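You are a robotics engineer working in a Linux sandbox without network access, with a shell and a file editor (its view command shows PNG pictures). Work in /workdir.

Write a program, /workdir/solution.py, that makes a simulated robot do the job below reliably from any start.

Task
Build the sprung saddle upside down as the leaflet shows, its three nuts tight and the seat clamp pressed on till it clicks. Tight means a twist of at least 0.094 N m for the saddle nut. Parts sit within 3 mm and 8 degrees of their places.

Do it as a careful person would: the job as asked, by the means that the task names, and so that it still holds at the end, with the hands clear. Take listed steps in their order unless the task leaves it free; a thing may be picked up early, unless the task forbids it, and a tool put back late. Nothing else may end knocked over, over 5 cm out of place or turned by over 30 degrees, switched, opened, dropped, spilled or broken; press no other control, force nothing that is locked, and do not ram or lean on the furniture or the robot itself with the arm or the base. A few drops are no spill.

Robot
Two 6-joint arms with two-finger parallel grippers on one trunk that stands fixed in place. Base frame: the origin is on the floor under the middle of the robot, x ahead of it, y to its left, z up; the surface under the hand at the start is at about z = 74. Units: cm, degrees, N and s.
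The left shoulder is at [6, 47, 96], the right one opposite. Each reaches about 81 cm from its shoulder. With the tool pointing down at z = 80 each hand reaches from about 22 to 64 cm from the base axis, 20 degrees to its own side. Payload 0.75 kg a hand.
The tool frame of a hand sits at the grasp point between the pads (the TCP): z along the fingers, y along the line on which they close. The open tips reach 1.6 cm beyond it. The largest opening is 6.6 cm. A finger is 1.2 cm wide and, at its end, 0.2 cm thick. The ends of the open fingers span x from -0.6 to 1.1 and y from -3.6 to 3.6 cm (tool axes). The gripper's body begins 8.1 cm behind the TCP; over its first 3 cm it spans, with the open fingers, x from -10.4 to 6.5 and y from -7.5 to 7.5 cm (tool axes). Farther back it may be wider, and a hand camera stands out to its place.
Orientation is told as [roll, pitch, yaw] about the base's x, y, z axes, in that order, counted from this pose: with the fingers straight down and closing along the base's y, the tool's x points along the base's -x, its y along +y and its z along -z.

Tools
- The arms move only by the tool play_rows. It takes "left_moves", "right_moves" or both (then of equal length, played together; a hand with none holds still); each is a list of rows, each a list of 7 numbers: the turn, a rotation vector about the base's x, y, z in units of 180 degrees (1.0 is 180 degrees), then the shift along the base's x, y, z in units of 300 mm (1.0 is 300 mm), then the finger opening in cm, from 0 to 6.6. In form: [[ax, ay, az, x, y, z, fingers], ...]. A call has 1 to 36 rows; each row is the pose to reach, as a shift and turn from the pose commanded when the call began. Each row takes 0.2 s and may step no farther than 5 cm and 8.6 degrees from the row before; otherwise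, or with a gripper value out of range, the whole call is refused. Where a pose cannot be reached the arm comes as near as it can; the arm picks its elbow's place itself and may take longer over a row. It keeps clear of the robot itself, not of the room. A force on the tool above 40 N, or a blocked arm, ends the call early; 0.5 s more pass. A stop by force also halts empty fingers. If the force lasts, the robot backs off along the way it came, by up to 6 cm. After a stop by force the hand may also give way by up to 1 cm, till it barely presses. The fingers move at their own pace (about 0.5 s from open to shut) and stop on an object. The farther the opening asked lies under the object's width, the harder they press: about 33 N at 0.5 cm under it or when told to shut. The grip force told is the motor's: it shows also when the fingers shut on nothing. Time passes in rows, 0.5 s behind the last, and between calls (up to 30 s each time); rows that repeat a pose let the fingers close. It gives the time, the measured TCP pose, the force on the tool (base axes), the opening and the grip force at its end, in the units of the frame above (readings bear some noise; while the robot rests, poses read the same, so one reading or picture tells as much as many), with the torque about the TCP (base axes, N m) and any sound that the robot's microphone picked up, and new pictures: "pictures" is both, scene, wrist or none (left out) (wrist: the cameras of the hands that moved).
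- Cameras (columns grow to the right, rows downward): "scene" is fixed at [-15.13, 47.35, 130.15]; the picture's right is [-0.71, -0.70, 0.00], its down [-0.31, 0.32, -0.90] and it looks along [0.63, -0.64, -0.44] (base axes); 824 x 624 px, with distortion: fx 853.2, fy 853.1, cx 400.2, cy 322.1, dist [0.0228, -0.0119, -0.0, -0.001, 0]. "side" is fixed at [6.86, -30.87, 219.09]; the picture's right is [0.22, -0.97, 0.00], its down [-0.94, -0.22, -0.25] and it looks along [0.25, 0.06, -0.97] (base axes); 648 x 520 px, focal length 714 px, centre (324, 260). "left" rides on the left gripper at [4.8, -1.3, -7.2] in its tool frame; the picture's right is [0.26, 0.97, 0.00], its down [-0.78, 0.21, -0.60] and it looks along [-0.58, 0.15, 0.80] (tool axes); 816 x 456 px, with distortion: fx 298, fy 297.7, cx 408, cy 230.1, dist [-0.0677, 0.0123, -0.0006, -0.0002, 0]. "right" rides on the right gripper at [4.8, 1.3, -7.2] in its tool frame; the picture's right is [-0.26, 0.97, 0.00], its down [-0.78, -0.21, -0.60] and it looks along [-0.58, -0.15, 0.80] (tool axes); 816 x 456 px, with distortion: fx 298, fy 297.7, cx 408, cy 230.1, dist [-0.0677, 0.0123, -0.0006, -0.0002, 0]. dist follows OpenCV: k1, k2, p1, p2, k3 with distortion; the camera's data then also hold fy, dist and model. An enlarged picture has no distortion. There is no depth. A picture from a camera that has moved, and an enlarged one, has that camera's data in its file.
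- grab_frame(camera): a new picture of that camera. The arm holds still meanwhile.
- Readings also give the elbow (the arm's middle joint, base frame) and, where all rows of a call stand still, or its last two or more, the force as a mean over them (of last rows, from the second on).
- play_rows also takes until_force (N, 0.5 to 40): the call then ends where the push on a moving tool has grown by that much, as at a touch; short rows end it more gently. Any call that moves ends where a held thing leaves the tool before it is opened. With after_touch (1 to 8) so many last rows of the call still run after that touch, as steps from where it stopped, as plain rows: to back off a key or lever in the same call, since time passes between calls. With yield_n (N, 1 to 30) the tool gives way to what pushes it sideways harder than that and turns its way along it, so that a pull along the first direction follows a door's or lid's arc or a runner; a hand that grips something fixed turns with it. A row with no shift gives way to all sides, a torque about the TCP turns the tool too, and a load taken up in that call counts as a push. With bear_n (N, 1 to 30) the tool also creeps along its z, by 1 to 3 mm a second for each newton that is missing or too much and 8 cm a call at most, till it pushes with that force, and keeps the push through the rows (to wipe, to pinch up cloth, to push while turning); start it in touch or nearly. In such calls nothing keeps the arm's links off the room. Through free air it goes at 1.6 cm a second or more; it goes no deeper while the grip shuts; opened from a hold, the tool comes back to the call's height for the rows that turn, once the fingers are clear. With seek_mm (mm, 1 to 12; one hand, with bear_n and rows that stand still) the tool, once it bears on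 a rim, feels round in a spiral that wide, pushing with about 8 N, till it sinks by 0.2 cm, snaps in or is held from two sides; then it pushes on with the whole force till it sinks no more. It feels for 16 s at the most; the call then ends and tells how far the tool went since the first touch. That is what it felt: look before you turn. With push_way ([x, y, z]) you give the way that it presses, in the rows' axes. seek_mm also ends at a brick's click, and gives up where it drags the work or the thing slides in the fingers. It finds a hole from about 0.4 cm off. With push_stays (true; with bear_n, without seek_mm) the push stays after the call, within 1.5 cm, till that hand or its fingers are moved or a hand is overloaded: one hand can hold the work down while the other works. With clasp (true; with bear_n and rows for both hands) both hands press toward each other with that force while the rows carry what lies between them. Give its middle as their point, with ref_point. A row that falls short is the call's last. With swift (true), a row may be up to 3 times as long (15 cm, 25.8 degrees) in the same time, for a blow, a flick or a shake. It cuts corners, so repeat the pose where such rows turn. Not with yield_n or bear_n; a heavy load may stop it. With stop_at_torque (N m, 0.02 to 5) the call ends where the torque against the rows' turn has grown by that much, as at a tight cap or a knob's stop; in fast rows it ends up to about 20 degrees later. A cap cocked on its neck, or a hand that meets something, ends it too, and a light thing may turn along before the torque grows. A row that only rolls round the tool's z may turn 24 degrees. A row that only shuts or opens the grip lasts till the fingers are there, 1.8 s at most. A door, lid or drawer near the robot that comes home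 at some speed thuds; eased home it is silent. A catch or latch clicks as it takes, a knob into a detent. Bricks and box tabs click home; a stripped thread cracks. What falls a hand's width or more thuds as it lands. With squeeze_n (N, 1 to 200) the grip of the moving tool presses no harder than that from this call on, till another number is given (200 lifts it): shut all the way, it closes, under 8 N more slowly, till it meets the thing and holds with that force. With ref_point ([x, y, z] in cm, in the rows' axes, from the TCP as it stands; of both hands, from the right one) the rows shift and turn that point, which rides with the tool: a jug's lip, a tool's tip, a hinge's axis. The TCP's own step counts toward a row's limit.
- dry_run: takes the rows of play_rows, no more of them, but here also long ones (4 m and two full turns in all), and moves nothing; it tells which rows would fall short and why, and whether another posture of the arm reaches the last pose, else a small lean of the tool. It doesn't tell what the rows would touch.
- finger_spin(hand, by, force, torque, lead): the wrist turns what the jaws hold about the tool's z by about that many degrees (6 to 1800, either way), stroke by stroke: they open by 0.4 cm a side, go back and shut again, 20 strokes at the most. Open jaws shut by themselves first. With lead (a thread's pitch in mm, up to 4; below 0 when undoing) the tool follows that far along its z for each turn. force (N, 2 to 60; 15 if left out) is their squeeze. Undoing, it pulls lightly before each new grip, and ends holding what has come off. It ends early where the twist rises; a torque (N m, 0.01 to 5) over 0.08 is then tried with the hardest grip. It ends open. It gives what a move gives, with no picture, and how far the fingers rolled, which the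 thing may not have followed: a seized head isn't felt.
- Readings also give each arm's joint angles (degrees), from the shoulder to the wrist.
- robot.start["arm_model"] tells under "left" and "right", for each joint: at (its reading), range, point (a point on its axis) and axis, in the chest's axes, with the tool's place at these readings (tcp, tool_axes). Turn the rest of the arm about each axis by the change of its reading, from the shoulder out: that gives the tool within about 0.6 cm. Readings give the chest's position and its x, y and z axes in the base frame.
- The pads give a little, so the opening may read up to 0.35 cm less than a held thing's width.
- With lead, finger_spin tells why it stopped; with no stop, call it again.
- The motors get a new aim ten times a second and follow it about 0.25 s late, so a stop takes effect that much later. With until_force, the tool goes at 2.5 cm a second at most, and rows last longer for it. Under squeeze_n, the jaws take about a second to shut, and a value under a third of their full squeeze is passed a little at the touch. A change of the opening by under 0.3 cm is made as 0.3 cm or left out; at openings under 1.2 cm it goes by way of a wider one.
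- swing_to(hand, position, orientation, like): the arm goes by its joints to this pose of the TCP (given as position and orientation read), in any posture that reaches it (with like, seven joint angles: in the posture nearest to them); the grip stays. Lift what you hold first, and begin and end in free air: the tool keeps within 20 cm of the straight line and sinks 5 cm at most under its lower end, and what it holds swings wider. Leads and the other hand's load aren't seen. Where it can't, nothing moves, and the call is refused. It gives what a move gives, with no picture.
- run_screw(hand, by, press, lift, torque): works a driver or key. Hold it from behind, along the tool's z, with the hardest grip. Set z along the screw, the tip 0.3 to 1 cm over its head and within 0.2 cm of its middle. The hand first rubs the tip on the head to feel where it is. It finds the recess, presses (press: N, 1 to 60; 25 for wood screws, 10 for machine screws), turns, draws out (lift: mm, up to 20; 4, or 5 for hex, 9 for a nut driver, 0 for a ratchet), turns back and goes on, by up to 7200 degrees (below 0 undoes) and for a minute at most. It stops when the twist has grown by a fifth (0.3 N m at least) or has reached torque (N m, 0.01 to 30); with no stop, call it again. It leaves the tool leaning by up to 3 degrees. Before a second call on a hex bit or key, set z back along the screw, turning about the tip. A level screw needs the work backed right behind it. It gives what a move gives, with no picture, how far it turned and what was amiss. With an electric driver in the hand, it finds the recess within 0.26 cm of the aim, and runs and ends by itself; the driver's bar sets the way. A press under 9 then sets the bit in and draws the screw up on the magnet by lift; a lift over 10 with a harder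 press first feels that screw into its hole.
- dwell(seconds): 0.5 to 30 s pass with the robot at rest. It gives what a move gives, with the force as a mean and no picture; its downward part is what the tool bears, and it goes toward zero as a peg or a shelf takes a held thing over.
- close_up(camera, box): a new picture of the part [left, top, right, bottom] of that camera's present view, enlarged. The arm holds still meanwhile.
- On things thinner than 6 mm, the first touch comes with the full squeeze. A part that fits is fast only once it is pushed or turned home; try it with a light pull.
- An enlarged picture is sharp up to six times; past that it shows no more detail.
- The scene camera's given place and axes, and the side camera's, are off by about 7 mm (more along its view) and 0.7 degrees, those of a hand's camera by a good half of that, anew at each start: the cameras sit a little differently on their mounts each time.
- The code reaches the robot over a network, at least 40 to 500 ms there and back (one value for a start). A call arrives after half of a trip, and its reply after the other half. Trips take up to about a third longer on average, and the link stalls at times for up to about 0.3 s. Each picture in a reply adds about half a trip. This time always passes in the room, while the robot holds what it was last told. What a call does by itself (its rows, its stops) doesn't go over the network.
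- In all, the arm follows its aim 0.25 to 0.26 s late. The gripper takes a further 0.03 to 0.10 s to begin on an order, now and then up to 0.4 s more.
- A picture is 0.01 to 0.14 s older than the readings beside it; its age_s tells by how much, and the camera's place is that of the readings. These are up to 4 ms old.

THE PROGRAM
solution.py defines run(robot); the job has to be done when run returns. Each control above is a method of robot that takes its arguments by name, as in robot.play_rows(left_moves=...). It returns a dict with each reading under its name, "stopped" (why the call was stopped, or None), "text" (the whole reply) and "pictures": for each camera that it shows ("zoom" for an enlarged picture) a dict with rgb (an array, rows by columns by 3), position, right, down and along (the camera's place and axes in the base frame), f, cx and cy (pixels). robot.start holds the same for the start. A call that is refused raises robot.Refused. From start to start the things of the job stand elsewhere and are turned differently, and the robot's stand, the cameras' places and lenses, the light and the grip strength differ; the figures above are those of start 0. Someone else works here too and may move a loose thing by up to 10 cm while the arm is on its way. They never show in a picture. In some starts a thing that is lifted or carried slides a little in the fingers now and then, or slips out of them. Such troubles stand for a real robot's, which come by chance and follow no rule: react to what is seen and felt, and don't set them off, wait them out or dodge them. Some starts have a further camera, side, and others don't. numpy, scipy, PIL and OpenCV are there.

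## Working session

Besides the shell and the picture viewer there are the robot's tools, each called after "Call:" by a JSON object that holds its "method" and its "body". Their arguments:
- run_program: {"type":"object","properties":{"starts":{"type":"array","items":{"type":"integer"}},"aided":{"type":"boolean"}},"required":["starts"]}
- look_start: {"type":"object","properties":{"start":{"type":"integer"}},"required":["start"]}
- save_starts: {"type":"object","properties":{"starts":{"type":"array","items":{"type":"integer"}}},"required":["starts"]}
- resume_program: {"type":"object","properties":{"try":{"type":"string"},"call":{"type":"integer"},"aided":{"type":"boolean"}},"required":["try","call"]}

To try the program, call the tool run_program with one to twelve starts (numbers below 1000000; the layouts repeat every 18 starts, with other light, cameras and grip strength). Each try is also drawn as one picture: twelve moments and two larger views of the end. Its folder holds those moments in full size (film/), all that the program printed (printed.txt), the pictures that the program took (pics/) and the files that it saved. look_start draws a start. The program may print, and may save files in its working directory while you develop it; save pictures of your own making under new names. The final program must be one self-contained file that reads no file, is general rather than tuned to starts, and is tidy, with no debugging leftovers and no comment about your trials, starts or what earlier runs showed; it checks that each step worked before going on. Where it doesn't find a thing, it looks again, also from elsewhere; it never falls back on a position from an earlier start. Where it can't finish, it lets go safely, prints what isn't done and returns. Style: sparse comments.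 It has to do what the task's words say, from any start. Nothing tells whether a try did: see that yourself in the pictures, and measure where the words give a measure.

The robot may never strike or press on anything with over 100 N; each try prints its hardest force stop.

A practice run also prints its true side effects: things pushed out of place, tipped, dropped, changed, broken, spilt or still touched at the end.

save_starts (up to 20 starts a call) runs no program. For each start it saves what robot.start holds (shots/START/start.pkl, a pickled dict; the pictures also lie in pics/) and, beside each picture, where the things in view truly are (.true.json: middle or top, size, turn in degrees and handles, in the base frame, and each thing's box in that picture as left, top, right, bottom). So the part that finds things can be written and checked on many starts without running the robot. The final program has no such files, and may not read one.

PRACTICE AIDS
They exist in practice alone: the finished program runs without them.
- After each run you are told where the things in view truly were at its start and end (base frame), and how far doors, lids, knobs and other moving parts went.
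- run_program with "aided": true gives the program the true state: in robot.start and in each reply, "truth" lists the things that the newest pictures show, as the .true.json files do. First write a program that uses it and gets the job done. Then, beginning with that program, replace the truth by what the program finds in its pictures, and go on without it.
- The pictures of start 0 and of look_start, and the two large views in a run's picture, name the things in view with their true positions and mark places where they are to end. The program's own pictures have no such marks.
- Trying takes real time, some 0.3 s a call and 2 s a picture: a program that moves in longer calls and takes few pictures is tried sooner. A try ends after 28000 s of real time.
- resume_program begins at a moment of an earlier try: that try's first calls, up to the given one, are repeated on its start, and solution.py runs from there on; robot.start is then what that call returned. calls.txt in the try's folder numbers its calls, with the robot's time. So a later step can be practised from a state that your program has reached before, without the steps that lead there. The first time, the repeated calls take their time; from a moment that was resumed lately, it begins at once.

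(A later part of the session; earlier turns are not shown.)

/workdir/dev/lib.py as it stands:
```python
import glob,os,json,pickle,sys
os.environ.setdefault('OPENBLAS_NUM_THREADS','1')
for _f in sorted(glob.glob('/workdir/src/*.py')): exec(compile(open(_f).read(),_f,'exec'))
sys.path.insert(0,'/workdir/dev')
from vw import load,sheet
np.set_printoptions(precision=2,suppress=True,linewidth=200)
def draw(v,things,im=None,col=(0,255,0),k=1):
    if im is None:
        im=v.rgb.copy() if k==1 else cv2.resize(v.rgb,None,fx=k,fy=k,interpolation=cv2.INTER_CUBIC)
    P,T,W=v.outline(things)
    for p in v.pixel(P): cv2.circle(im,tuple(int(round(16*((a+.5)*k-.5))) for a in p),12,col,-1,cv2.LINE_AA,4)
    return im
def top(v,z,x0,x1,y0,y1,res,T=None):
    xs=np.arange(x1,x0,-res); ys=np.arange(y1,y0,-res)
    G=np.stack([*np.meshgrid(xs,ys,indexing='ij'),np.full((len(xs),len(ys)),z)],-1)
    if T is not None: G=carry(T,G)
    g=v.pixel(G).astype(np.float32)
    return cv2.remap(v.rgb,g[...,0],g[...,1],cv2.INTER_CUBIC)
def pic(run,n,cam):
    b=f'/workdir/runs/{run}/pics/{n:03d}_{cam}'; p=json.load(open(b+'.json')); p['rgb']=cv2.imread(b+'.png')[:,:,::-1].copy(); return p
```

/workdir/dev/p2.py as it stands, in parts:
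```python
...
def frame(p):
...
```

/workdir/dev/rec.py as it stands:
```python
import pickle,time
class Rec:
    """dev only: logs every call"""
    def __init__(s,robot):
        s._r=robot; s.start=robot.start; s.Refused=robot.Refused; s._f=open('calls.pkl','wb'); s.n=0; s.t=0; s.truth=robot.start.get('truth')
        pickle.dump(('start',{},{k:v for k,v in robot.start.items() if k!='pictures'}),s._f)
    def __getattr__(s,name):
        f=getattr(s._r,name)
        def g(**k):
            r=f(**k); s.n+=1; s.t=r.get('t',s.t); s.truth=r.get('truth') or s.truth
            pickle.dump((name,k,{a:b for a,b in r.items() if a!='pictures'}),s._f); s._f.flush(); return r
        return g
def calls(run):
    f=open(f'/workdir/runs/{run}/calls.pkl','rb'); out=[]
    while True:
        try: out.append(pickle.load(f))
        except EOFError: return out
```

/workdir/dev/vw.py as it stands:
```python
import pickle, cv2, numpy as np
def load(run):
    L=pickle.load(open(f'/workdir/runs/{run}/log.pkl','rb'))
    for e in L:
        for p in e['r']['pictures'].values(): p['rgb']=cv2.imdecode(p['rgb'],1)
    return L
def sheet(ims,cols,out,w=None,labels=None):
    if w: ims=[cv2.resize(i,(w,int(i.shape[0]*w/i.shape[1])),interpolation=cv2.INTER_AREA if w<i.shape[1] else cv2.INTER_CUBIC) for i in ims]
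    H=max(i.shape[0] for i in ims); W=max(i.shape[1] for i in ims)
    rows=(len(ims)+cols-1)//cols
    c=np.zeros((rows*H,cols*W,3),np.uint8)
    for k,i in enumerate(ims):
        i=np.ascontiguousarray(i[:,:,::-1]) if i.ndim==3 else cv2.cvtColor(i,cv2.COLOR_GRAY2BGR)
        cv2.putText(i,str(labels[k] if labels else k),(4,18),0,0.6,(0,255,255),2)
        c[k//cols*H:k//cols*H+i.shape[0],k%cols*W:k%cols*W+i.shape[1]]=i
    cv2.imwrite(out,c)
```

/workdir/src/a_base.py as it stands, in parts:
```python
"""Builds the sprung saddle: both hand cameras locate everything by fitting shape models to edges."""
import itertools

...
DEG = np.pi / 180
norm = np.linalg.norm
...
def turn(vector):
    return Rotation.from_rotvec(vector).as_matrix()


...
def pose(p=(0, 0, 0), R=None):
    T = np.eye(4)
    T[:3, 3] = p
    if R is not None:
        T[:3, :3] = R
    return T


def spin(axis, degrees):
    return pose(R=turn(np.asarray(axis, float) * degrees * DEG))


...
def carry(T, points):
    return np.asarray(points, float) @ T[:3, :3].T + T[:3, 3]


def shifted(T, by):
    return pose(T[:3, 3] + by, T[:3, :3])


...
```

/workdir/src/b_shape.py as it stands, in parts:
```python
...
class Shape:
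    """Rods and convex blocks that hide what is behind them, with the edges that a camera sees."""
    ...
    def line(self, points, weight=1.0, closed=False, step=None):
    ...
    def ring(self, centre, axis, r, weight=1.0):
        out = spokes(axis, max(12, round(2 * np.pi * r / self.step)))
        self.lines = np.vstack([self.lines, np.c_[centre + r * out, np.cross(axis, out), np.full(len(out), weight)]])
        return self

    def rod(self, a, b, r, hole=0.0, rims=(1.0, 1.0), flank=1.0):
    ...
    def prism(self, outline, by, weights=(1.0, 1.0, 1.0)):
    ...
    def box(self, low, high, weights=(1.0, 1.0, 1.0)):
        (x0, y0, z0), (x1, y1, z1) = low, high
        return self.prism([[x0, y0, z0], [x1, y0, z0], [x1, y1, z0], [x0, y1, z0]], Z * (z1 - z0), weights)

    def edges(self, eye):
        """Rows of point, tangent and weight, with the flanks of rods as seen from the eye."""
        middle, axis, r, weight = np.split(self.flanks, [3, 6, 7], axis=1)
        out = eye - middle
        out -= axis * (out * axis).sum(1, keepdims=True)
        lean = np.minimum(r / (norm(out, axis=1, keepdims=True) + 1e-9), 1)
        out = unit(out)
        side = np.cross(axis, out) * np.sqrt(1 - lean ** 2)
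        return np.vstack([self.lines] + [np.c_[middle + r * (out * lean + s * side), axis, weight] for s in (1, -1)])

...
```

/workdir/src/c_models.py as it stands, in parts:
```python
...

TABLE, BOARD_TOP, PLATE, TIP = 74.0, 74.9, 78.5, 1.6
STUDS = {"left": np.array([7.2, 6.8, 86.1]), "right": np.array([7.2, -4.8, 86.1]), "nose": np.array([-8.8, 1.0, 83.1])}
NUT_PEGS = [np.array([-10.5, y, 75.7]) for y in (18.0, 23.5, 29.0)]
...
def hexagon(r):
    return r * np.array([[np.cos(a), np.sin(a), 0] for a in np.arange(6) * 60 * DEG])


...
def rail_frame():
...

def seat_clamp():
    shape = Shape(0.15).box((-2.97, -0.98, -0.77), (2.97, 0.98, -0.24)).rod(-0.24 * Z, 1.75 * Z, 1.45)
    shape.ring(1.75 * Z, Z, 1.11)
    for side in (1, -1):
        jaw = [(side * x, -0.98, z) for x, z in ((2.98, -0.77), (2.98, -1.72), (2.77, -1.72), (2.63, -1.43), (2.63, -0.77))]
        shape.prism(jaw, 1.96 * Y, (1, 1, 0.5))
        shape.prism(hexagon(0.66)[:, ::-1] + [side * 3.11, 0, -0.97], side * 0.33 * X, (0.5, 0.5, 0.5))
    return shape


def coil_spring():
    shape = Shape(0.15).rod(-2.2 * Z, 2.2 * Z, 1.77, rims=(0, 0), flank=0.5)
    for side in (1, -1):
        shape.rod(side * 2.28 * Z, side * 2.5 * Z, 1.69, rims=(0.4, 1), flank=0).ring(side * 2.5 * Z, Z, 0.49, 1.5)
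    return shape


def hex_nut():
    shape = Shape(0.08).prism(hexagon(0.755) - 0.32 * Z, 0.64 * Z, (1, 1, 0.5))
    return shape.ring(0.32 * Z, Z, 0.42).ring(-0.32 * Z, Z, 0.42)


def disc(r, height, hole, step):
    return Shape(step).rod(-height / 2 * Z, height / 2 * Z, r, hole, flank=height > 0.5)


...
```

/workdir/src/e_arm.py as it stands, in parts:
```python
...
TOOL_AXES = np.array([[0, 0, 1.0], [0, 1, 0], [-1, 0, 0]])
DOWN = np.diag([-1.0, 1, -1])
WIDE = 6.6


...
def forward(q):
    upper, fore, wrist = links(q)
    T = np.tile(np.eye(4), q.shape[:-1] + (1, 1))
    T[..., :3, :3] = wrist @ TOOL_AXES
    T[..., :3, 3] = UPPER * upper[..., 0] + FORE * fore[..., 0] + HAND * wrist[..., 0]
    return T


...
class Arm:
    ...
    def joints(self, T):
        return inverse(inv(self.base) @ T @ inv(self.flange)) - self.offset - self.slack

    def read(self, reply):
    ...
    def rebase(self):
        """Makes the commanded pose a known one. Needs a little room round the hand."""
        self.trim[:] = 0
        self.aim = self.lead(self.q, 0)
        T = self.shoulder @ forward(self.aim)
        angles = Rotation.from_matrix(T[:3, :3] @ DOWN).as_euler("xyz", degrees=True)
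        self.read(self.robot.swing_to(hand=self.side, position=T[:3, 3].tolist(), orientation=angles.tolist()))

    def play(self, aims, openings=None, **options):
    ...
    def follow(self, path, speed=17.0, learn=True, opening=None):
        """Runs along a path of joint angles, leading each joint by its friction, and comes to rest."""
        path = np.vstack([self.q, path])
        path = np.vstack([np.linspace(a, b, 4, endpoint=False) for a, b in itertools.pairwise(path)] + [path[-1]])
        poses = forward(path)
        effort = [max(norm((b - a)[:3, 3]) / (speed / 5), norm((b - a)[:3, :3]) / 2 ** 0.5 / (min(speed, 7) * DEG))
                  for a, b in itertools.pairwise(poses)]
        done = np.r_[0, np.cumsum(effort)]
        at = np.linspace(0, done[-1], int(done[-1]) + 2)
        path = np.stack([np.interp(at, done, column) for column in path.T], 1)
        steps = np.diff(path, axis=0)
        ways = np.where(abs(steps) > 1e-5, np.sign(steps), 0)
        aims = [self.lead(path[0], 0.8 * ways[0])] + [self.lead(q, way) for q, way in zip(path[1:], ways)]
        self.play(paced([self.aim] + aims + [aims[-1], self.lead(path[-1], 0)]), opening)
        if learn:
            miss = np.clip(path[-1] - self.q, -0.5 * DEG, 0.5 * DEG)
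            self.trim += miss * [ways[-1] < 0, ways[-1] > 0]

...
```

```bash
cd /workdir; cat > solution.py <<'EOF'
import sys; sys.path.insert(0,'/workdir/dev')
from lib import *
from rec import Rec
def run(robot):
    robot=Rec(robot); L=[]
    A=Arm(robot,'right'); A.rebase()
    B=Arm(robot,'left'); B.rebase(); B.follow(B.joints(pose((28,42,104),DOWN)))
    d=52 if robot.start['left_position'][0]>33 and robot.start['left_position'][0]<33.1 else 44
    az=.8; p=np.array([6,-47,93])+d*np.array([np.cos(az),np.sin(az),0]); T=pose(p,turn(Z*az)@DOWN)
    A.follow(A.joints(T)); a=A.aim.copy()
    def step(tag,a):
        A.play([a]); L.append(dict(tag=tag,a=a.copy(),q=A.q,r={k:v for k,v in A.reply.items() if k!='pictures'}))
    for i in range(6): step('still',a)
    for j,s,n in((2,.1,14),(1,.2,14),(4,.06,12),(0,.05,10)):
        for g,m in((1,n),(-1,2*n),(1,n)):
            for i in range(m): a=a+np.eye(6)[j]*g*s*DEG; step(j,a)
    pickle.dump(L,open('moves.pkl','wb'))
EOF
cat > dev/plot.py <<'EOF'
import numpy as np,cv2
COL=[(0,0,255),(0,160,0),(255,0,0),(200,0,200),(0,150,200),(120,120,0),(0,0,0)]
def plot(series,w=1100,h=260,title=''):
    im=np.full((h,w,3),255,np.uint8); S=[(np.arange(len(s)),np.asarray(s)) if not isinstance(s,tuple) else s for s in series]
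    x0,x1=min(s[0].min() for s in S),max(s[0].max() for s in S); y0,y1=min(s[1].min() for s in S),max(s[1].max() for s in S)+1e-9
    f=lambda x,y:(int(45+(x-x0)/(x1-x0)*(w-55)),int(h-10-(y-y0)/(y1-y0)*(h-20)))
    for y in np.linspace(y0,y1,5): cv2.line(im,f(x0,y),f(x1,y),(220,220,220)); cv2.putText(im,f'{y:.2f}',(0,f(x0,y)[1]+4),0,.4,(0,0,0))
    for c,(x,y) in zip(COL*3,S):
        P=[f(a,b) for a,b in zip(x,y)]; cv2.polylines(im,[np.array(P)],False,c,1,cv2.LINE_AA)
        for p in P: cv2.circle(im,p,1,c,-1)
    cv2.putText(im,title,(60,15),0,.5,(0,0,0)); return im
EOF
```

```text
(no output)
```

Call:
{"method": "run_program", "body": {"starts": [0]}}

```text
start 0: the program ran to its end; ended at 221 s after 210 calls; force stops 0; side effects: none; picture: runs/008_start0/film.png
truly, at the start (base frame, cm): spring cushion middle [56.8, 17.6, 74.4], turned 20.0 degrees; coil spring middle [37.9, 12.9, 76.5], turned 81.0 degrees; saddle washer middle [41.0, 7.0, 75.8], turned -90.0 degrees; spring cushion middle [46.1, -0.2, 75.3], turned 178.0 degrees; coil spring middle [53.6, -2.2, 77.4], turned -112.0 degrees; saddle washer middle [41.0, 1.5, 75.8], turned -90.0 degrees; nose spacer middle [29.6, 1.1, 76.4], turned 64.0 degrees; rail frame middle [43.1, -55.3, 75.2], turned -15.0 degrees; saddle nut middle [34.0, 7.0, 76.0], turned -90.0 degrees; saddle nut middle [34.0, 1.5, 76.0], turned -90.0 degrees; saddle nut middle [34.0, -4.0, 76.0], turned -90.0 degrees; seat clamp middle [38.4, -37.5, 76.3], turned 100.0 degrees; saddle top middle [44.1, -21.0, 80.5], turned -90.0 degrees; saddle board middle [44.5, -22.0, 76.4], turned -90.0 degrees
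truly, at the end (base frame, cm): spring cushion middle [56.8, 17.6, 74.4], turned 20.0 degrees; coil spring middle [37.9, 12.9, 76.5], turned 81.0 degrees; saddle washer middle [41.0, 7.0, 75.8], turned -90.0 degrees; spring cushion middle [46.1, -0.2, 75.3], turned 178.0 degrees; coil spring middle [53.6, -2.2, 77.4], turned -112.0 degrees; saddle washer middle [41.0, 1.5, 75.8], turned -90.0 degrees; nose spacer middle [29.6, 1.1, 76.4], turned 64.0 degrees; rail frame middle [43.1, -55.3, 75.2], turned -15.0 degrees; saddle nut middle [34.0, 7.0, 76.0], turned -90.0 degrees; saddle nut middle [34.0, 1.5, 76.0], turned -90.0 degrees; saddle nut middle [34.0, -4.0, 76.0], turned -90.0 degrees; seat clamp middle [38.4, -37.5, 76.3], turned 100.0 degrees; saddle top middle [44.1, -21.0, 80.5], turned -90.0 degrees; saddle board middle [44.5, -22.0, 76.4], turned -90.0 degrees; saddle leaflet middle [75.2, -13.7, 87.3], turned -82.0 degrees
```

```bash
cd /workdir; cat > dev/m2.py <<'EOF'
from lib import *
from plot import plot
L=pickle.load(open('/workdir/runs/008_start0/moves.pkl','rb'))
A=np.array([l['a'] for l in L])/DEG; Q=np.array([l['q'] for l in L])/DEG; F=np.array([l['r']['right_ft_force'] for l in L])
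ims=[plot([A[:,j]-A[0,j],Q[:,j]-Q[0,j]],h=200,title=f'joint {j}') for j in(0,1,2,4)]+[plot(list(F.T),h=200,title='F')]
cv2.imwrite('/tmp/a.png',np.vstack(ims))
EOF
python dev/m2.py
```

```text
(no output)
```

View /tmp/a.png

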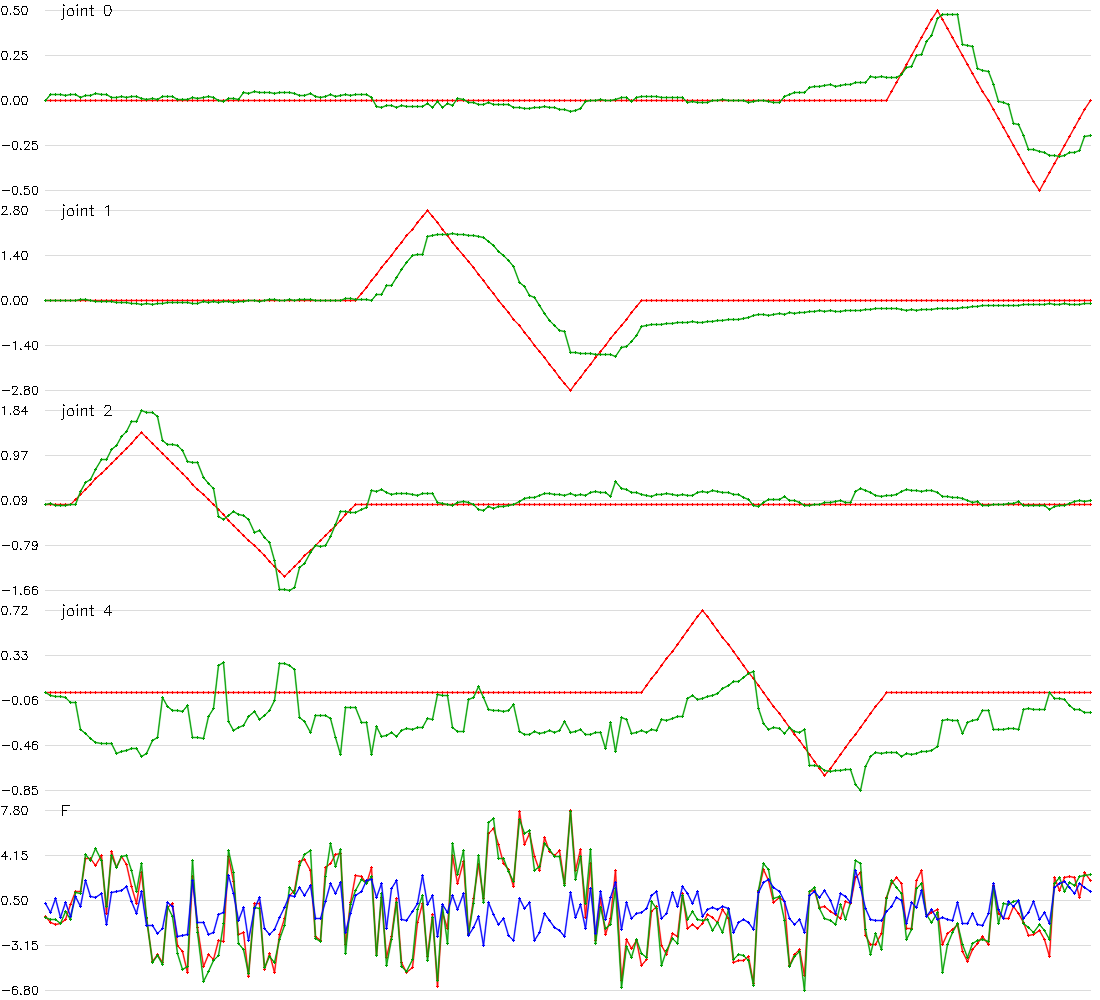

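```bash
cd /workdir; cat > solution.py <<'EOF'
import sys; sys.path.insert(0,'/workdir/dev')
from lib import *
from rec import Rec
def run(robot):
    robot=Rec(robot); f=open('log.txt','w')
    A=Arm(robot,'right'); A.rebase()
    B=Arm(robot,'left'); B.rebase(); B.follow(B.joints(pose((28,42,104),DOWN)))
    az=.8; p=np.array([6,-47,95])+50*np.array([np.cos(az),np.sin(az),0]); T=pose(p,turn(Z*az)@DOWN)
    A.follow(A.joints(T)); a=A.aim.copy(); b=a+np.radians([1.5,-4,-3,1.5,3,2])
    def sw(a,like):
        T=A.shoulder@forward(a); ang=Rotation.from_matrix(T[:3,:3]@DOWN).as_euler('xyz',degrees=True); k=dict(like=np.insert(a/DEG,2,0).tolist()) if like else {}
        A.read(robot.swing_to(hand='right',position=T[:3,3].tolist(),orientation=ang.tolist(),**k)); A.aim=a
    modes={'rows2':lambda a:A.play(list(np.linspace(A.aim,a,3)[1:])),
           'rows8':lambda a:A.play(list(np.linspace(A.aim,a,9)[1:])),
           'hold':lambda a:A.play(list(np.linspace(A.aim,a,3)[1:])+[a]*3),
           'until':lambda a:A.play(list(np.linspace(A.aim,a,3)[1:]),until_force=35),
           'swing':lambda a:sw(a,0),'like':lambda a:sw(a,1)}
    for name,go in modes.items():
        t=robot.t; R=[]
        for i in range(6):
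            e=np.zeros(6) if i<4 else np.random.normal(0,.3*DEG,6)
            go(b+e); u=(A.q-b-e)/DEG; go(a+e); R.append(np.r_[u,(A.q-a-e)/DEG])
        print(name,round((robot.t-t)/12,2),file=f); print(np.array(R),file=f,flush=True)
    print(A.reply['text'][:300],file=f)
EOF
```

```text
(no output)
```

Call:
{"method": "run_program", "body": {"starts": [0]}}

```text
start 0: the program ran to its end; ended at 137 s after 76 calls; force stops 0; side effects: none; picture: runs/009_start0/film.png
truly, at the start (base frame, cm): spring cushion middle [56.8, 17.6, 74.4], turned 20.0 degrees; coil spring middle [37.9, 12.9, 76.5], turned 81.0 degrees; saddle washer middle [41.0, 7.0, 75.8], turned -90.0 degrees; spring cushion middle [46.1, -0.2, 75.3], turned 178.0 degrees; coil spring middle [53.6, -2.2, 77.4], turned -112.0 degrees; saddle washer middle [41.0, 1.5, 75.8], turned -90.0 degrees; nose spacer middle [29.6, 1.1, 76.4], turned 64.0 degrees; rail frame middle [43.1, -55.3, 75.2], turned -15.0 degrees; saddle nut middle [34.0, 7.0, 76.0], turned -90.0 degrees; saddle nut middle [34.0, 1.5, 76.0], turned -90.0 degrees; saddle nut middle [34.0, -4.0, 76.0], turned -90.0 degrees; seat clamp middle [38.4, -37.5, 76.3], turned 100.0 degrees; saddle top middle [44.1, -21.0, 80.5], turned -90.0 degrees; saddle board middle [44.5, -22.0, 76.4], turned -90.0 degrees
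truly, at the end (base frame, cm): spring cushion middle [56.8, 17.6, 74.4], turned 20.0 degrees; coil spring middle [37.9, 12.9, 76.5], turned 81.0 degrees; saddle washer middle [41.0, 7.0, 75.8], turned -90.0 degrees; spring cushion middle [46.1, -0.2, 75.3], turned 178.0 degrees; coil spring middle [53.6, -2.2, 77.4], turned -112.0 degrees; saddle washer middle [41.0, 1.5, 75.8], turned -90.0 degrees; nose spacer middle [29.6, 1.1, 76.4], turned 64.0 degrees; rail frame middle [43.1, -55.3, 75.2], turned -15.0 degrees; saddle nut middle [34.0, 7.0, 76.0], turned -90.0 degrees; saddle nut middle [34.0, 1.5, 76.0], turned -90.0 degrees; saddle nut middle [34.0, -4.0, 76.0], turned -90.0 degrees; seat clamp middle [38.4, -37.5, 76.3], turned 100.0 degrees; saddle top middle [44.1, -21.0, 80.5], turned -90.0 degrees; saddle board middle [44.5, -22.0, 76.4], turned -90.0 degrees; saddle leaflet middle [75.2, -13.7, 87.3], turned -82.0 degrees
```

```bash
cd /workdir; cat runs/009_start0/log.txt
```

```text
rows2 1.24
[[-0.08  2.53  0.42 -0.21  0.17 -0.03  0.14  0.23 -0.02  0.1   0.21  0.23]
 [-0.14  2.41  0.94 -0.21 -0.35 -0.02  0.17  0.15  0.14  0.11  0.13  0.34]
 [-0.14  2.45  0.82 -0.19 -0.24 -0.51  0.13  0.1   0.15  0.1   0.07  0.32]
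 [-0.12  2.31  0.99 -0.08 -0.05 -0.41  0.13  0.09  0.09  0.2   0.37  0.31]
 [-0.18  2.37  0.91 -0.09 -0.1  -0.15  0.04 -0.07  0.41  0.22  0.11  0.2 ]
 [-0.17  2.11  1.32 -0.16 -0.4  -0.45  0.12  0.03  0.27  0.05  0.09  0.3 ]]
rows8 2.43
[[-0.06  2.56  0.62 -0.19 -0.09 -0.17  0.12  0.17  0.21 -0.    0.02  0.12]
 [-0.17  2.64  0.51 -0.09  0.06 -0.28  0.25  0.2  -0.01 -0.09  0.23  0.34]
 [-0.04  2.49  0.93 -0.19 -0.24 -0.17  0.18  0.16  0.21 -0.05  0.06  0.2 ]
 [-0.03  2.48  0.91 -0.38 -0.27 -0.15  0.12  0.12  0.42  0.1  -0.05  0.22]
 [-0.07  2.53  0.78 -0.13 -0.07  0.07  0.03  0.22  0.18  0.17 -0.05 -0.12]
 [-0.03  2.62  0.56 -0.27 -0.06  0.04  0.14  0.22 -0.04  0.11  0.27  0.3 ]]
hold 1.82
[[-0.14  2.34  0.68  0.02 -0.08 -0.37  0.08 -0.09  0.63  0.32 -0.13 -0.07]
 [-0.16  2.36  0.8  -0.09 -0.19 -0.38  0.07  0.33  0.07  0.21  0.25  0.23]
 [-0.11  2.36  0.61 -0.19  0.05 -0.4   0.19  0.1   0.26 -0.09  0.03  0.42]
 [-0.05  2.25  0.97 -0.29 -0.22 -0.37  0.2   0.62 -0.53  0.11  0.51  0.41]
 [-0.02  2.43  0.78 -0.15 -0.36 -0.22  0.15 -0.01  0.63  0.05 -0.22  0.04]
 [-0.07  2.38  0.83 -0.12 -0.22 -0.08 -0.01  0.49 -0.25  0.27  0.35  0.04]]
until 2.98
[[-0.09  2.73  0.49 -0.08  0.03 -0.09  0.2   0.32  0.21  0.1  -0.09  0.4 ]
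 [-0.01  2.26  1.22 -0.28 -0.39  0.05  0.23  0.16  0.3  -0.12  0.03  0.48]
 [-0.12  2.46  0.82 -0.18 -0.09 -0.05  0.13  0.33 -0.11 -0.05  0.25  0.23]
 [-0.16  2.49  0.8  -0.29 -0.14 -0.27  0.04  0.12  0.39 -0.01 -0.19 -0.12]
 [-0.09  2.21  0.8  -0.14 -0.2  -0.3   0.16  0.34  0.01  0.    0.1   0.17]
 [-0.11  2.64  0.54 -0.17  0.11 -0.02  0.14  0.22  0.11  0.01  0.03  0.36]]
swing 1.1
[[-0.05  2.69  0.51 -0.28  0.06 -0.26  0.14  0.26 -0.18  0.1   0.43  0.13]
 [-0.15  2.63  0.64 -0.09 -0.07 -0.07  0.22  0.29 -0.21  0.01  0.43  0.22]
 [-0.09  2.56  0.78 -0.2  -0.29 -0.09  0.24  0.23 -0.07  0.    0.35  0.23]
 [-0.09  2.57  0.75 -0.28 -0.21  0.01  0.03  0.3  -0.17  0.39  0.42  0.1 ]
 [-0.07  2.53  0.75 -0.27 -0.22 -0.03  0.05  0.21 -0.07  0.33  0.37  0.06]
 [-0.07  2.61  0.62 -0.28 -0.02 -0.27  0.2   0.33 -0.24 -0.    0.49  0.11]]
like 1.11
[[-0.15  2.47  0.91 -0.09 -0.33 -0.27  0.08  0.26 -0.15  0.1   0.46  0.09]
 [-0.07  2.5   0.87 -0.3  -0.36 -0.07  0.05  0.25 -0.11  0.2   0.33  0.02]
 [-0.16  2.54  0.83 -0.19 -0.28 -0.17  0.05  0.2  -0.11  0.3   0.27  0.02]
 [-0.13  2.67  0.52 -0.09 -0.02 -0.21  0.14  0.23 -0.07  0.2   0.35  0.12]
 [-0.12  2.64  0.58 -0.27 -0.08 -0.12  0.16  0.34 -0.26  0.09  0.47  0.21]
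 [-0.12  2.56  0.79 -0.2  -0.16 -0.22  0.19  0.27 -0.17 -0.01  0.4   0.09]]
t: 136.4
left_position: [28.0, 41.98, 104.04]
left_orientation: [-0.1, -0.3, 0.1]
left_ft_force: [0.2, 0.9, -0.2]
left_wrist_torque: [-0.01, -0.01, 0.01]
left_opening: 6.6
left_finger_force: 0.0
left_joint angles: [12.8, -25.4, 0.0, 118.5, 0.1, 86.6, 12.8]
left_elbow: [-1.31, 48.7, 125.7]
right_posi
```

```bash
cd /workdir; python - <<'EOF'
s=open('src/e_arm.py').read()
s=s.replace('''        ways = np.where(abs(steps) > 1e-5, np.sign(steps), 0)
''','''        ways = np.where(abs(steps) * len(steps) > 0.04 * DEG, np.sign(steps), 0)
''').replace("self.trim += miss * [ways","self.trim += 0.3 * miss * [ways")
open('src/e_arm.py','w').write(s)
s=open('src/b_shape.py').read()
s=s.replace('''    def edges(self, eye):''','''    @functools.cache
    def skin(self, gap):
        """Points about that far apart all over the shape."""
        points = np.vstack([np.linspace(a, b, int(norm(b - a) / gap) + 2)
                            for hull in self.hulls for a, b in itertools.combinations(hull[::1 + len(hull) // 24], 2)])
        return np.vstack([points[np.unique(np.round(points / gap), axis=0, return_index=True)[1]], self.hulls[0]])

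    def edges(self, eye):''')
open('src/b_shape.py','w').write(s)
s=open('src/a_base.py').read()
s=s.replace('import itertools','import functools\nimport itertools')
s=s.replace('''    return np.asarray(points, float) @ T[:3, :3].T + T[:3, 3]
''','''    moved = np.asarray(points, float) @ np.swapaxes(T[..., :3, :3], -1, -2)
    return moved + (T[:3, 3] if T.ndim == 2 else T[..., None, :3, 3])
''').replace("    return pose(T[:3, 3] + by, T[:3, :3])","    return pose(by) @ T")
open('src/a_base.py','w').write(s)
s=open('src/c_models.py').read()
a=s.index('def seat_clamp'); b=s.index('def coil_spring')
s=s[:a]+'''def seat_clamp():
    shape = Shape(0.15).box((-0.98, -2.97, -0.77), (0.98, 2.97, -0.24)).rod(-0.24 * Z, 1.75 * Z, 1.45)
    shape.ring(1.75 * Z, Z, 1.11)
    for side in (1, -1):
        jaw = [(-0.98, side * y, z) for y, z in ((2.98, -0.77), (2.98, -1.72), (2.77, -1.72), (2.63, -1.43), (2.63, -0.77))]
        shape.prism(jaw, 1.96 * X, (1, 1, 0.5))
        shape.prism(hexagon(0.66)[:, [1, 2, 0]] + [0, side * 3.11, -0.97], side * 0.33 * Y, (0.5, 0.5, 0.5))
    return shape


'''+s[b:]
s+='''

class Kind:
    """A kind of part. It is gripped across its y, with a point of the pads at its spot."""

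    def __init__(self, name, shape, width, spot, pad, turns, rests, flat=False, reversible=True):
        self.name, self.shape, self.width, self.flat = name, shape, width, flat
        self.spot, self.pad = np.array(spot, float), np.array([pad[0], 0, TIP - pad[1]])
        self.round = turns > 6
        self.turns = np.array([spin(Z, a) @ spin(Y, b) for a in np.arange(turns) * 360 / turns
                               for b in (0, 180)[:1 + reversible]])
        self.corners = np.vstack(shape.hulls)
        self.radius = norm(self.corners, axis=1).max()
        self.rests = [spin(Y, a) for a in rests]
        self.gap = min(width + 1.2, WIDE)

    def grip(self, lean):
        """The hand's pose in the part's frame. A lean above 0 brings the camera over the part."""
        raised = self.spot + self.flat * 0.5 * abs(np.sin(lean * DEG)) * Z
        return pose(raised) @ spin(Y, lean) @ pose(R=DOWN) @ pose(-self.pad)

    def laid(self, T, floor):
        return shifted(T, (floor - carry(T, self.corners)[:, 2].min()) * Z)


CUSHION = Kind("cushion", disc(2, 0.8, 0.5, 0.2), 4.0, (0, 0, -0.2), (0.38, 0), 24, [0], flat=True)
SPRING = Kind("spring", coil_spring(), 3.54, (0, 0, 1.2), (0.38, 0.4), 24, [0, 90])
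SPACER = Kind("spacer", disc(1, 3, 0.45, 0.12), 2.0, (0, 0, 0.6), (0.38, 0.4), 24, [0, 90])
WASHER = Kind("washer", disc(0.97, 0.2, 0.46, 0.1), 1.94, (0, 0, 0), (0.38, 0.3), 24, [0])
NUT = Kind("nut", hex_nut(), 1.31, (0, 0, -0.2), (0.25, 0), 6, [0], flat=True)
FRAME = Kind("rail frame", rail_frame(), 5.04, (-7.4, 0, 0.29), (0.38, 0.6), 1, [10], reversible=False)
CLAMP = Kind("seat clamp", seat_clamp(), 2.9, (0, 0, 0.65), (0.38, 0.4), 2, [0, 90, 73], reversible=False)
'''
s=s.replace("TABLE, BOARD_TOP, PLATE, TIP = 74.0, 74.9, 78.5, 1.6\n","TABLE, BOARD_TOP, PLATE, TIP, WIDE = 74.0, 74.9, 78.5, 1.6, 6.6\nDOWN = np.diag([-1.0, 1, -1])\n")
open('src/c_models.py','w').write(s)
s=open('src/e_arm.py').read()
s=s.replace("DOWN = np.diag([-1.0, 1, -1])\nWIDE = 6.6\n","")
open('src/e_arm.py','w').write(s)
EOF
python - <<'EOF'
import json,glob
for n in range(18):
    S={}
    for f in glob.glob(f'/workdir/shots/{n}/pics/*.true.json'):
        for t in json.load(open(f))['things']: S[tuple(t['centre'])]=t
    B=[t for t in S.values() if t['name']=='saddle board'][0]['centre']
    print(n,B[:2],' '.join(f"{t['name'].split()[-1][:3]}({t['centre'][0]-B[0]:.0f},{t['centre'][1]-B[1]:.0f},{t['centre'][2]-74:.1f}"+(f",y{t['yaw']:.0f},t{t['tilt']}" if t['tilt'] else '')+')' for t in sorted(S.values(),key=lambda t:t['name']) if not t['name'].startswith('saddle')))
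EOF
```

```text
0 [44.5, -22.0] spr(-7,35,2.5) spr(9,20,3.4) spa(-15,23,2.4) fra(-1,-33,1.2,y-15,t7) cla(-6,-16,2.3,y100,t90) cus(12,40,0.4) cus(2,22,1.3)
1 [39.5, -17.0] spr(21,29,1.7,y89,t90) spr(7,18,3.4) spa(-2,-12,2.4) fra(0,-29,1.3,y128,t12) cla(-10,-12,2.6) cus(-12,39,0.4) cus(-3,17,1.3)
2 [44.5, -12.0] spr(5,31,3.4) spr(11,21,3.4) spa(-14,19,2.4) fra(5,-29,0.9,y10,t7) cla(-14,-17,2.4,y-51,t73) cus(3,38,0.4) cus(4,19,1.3)
3 [44.5, -7.0] spr(11,40,2.5) spr(12,16,3.4) spa(-17,26,1.0,y-90,t90) fra(-3,-29,1.4,y-118,t13) cla(-12,-14,2.3,y29,t90) cus(-5,39,0.4) cus(6,18,1.3)
4 [39.5, -17.0] spr(-8,41,2.5) spr(11,22,3.4) spa(-17,23,1.0,y93,t90) fra(-0,-32,1.3,y-93,t13) cla(-10,-18,2.3,y-144,t90) cus(13,31,1.3) cus(1,15,1.3)
5 [44.5, -22.0] spr(14,38,1.7,y1,t90) spr(11,16,3.4) spa(-16,18,1.0,y-88,t90) fra(0,-34,0.9,y-11,t7) cla(-14,-16,2.4,y-134,t73) cus(1,36,0.4) cus(-1,15,1.3)
6 [39.5, -17.0] spr(12,37,1.8,y4,t90) spr(11,21,3.4) spa(-2,14,2.4) fra(3,-29,1.0,y178,t13) cla(-10,-12,2.6) cus(-1,40,0.4) cus(6,15,1.3)
7 [44.5, -12.0] spr(-2,35,2.5) spr(10,22,3.4) spa(-3,-12,2.4) fra(2,-32,0.9,y-8,t7) cla(-12,-19,2.3,y-69,t90) cus(14,37,0.4) cus(0,18,1.3)
8 [49.5, -17.0] spr(-10,37,2.5) spr(10,16,3.4) spa(-18,-1,1.0,y-89,t90) fra(-6,-28,1.4,y-70,t10) cla(-10,-12,2.6) cus(3,32,1.3) cus(5,18,1.3)
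9 [44.5, -17.0] spr(-3,38,1.7,y-179,t90) spr(9,20,3.4) spa(-1,15,2.4) fra(-0,-28,1.1,y-170,t13) cla(-12,-19,2.3,y98,t90) cus(12,35,0.4) cus(10,26,1.3)
10 [39.5, -17.0] spr(-1,41,2.5) spr(12,18,3.4) spa(-13,13,2.4) fra(4,-33,0.9,y-8,t7) cla(-9,-21,2.3,y-115,t90) cus(6,30,1.3) cus(4,16,1.3)
11 [49.5, -12.0] spr(9,35,2.5) spr(10,22,3.4) spa(-17,-5,1.0,y90,t90) fra(-2,-32,1.2,y-7,t7) cla(-10,-12,2.6) cus(4,28,1.3) cus(3,16,1.3)
12 [44.5, -22.0] spr(-6,38,2.5) spr(11,22,3.4) spa(-13,15,2.4) fra(5,-30,1.4,y-87,t10) cla(-13,-18,2.3,y112,t90) cus(3,40,0.4) cus(-2,15,1.3)
13 [44.5, -12.0] spr(3,28,3.4) spr(13,16,3.4) spa(-4,18,2.4) fra(2,-27,1.8,y85,t10) cla(-10,-12,2.6) cus(-4,39,0.4) cus(4,21,1.3)
14 [44.5, -12.0] spr(-10,40,2.5) spr(11,21,3.4) spa(-18,14,1.0,y89,t90) fra(-0,-31,1.6,y74,t11) cla(-10,-12,2.6) cus(15,31,1.2,y-94,t24) cus(1,23,1.3)
15 [39.5, -17.0] spr(8,42,2.5) spr(11,17,3.4) spa(-7,18,2.4) fra(4,-34,0.9,y-12,t7) cla(-10,-12,2.6) cus(12,30,1.3) cus(2,21,1.3)
16 [39.5, -22.0] spr(15,37,2.5) spr(8,16,3.4) spa(4,14,2.4) fra(5,-33,0.9,y-12,t7) cla(5,-16,2.3,y-91,t90) cus(10,29,1.3) cus(3,26,1.3)
17 [44.5, -12.0] spr(-12,37,2.5) spr(14,15,3.4) spa(-17,26,1.0,y85,t90) fra(-5,-29,1.4,y-64,t10) cla(-10,-12,2.6) cus(14,29,1.3) cus(2,18,1.3)
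```

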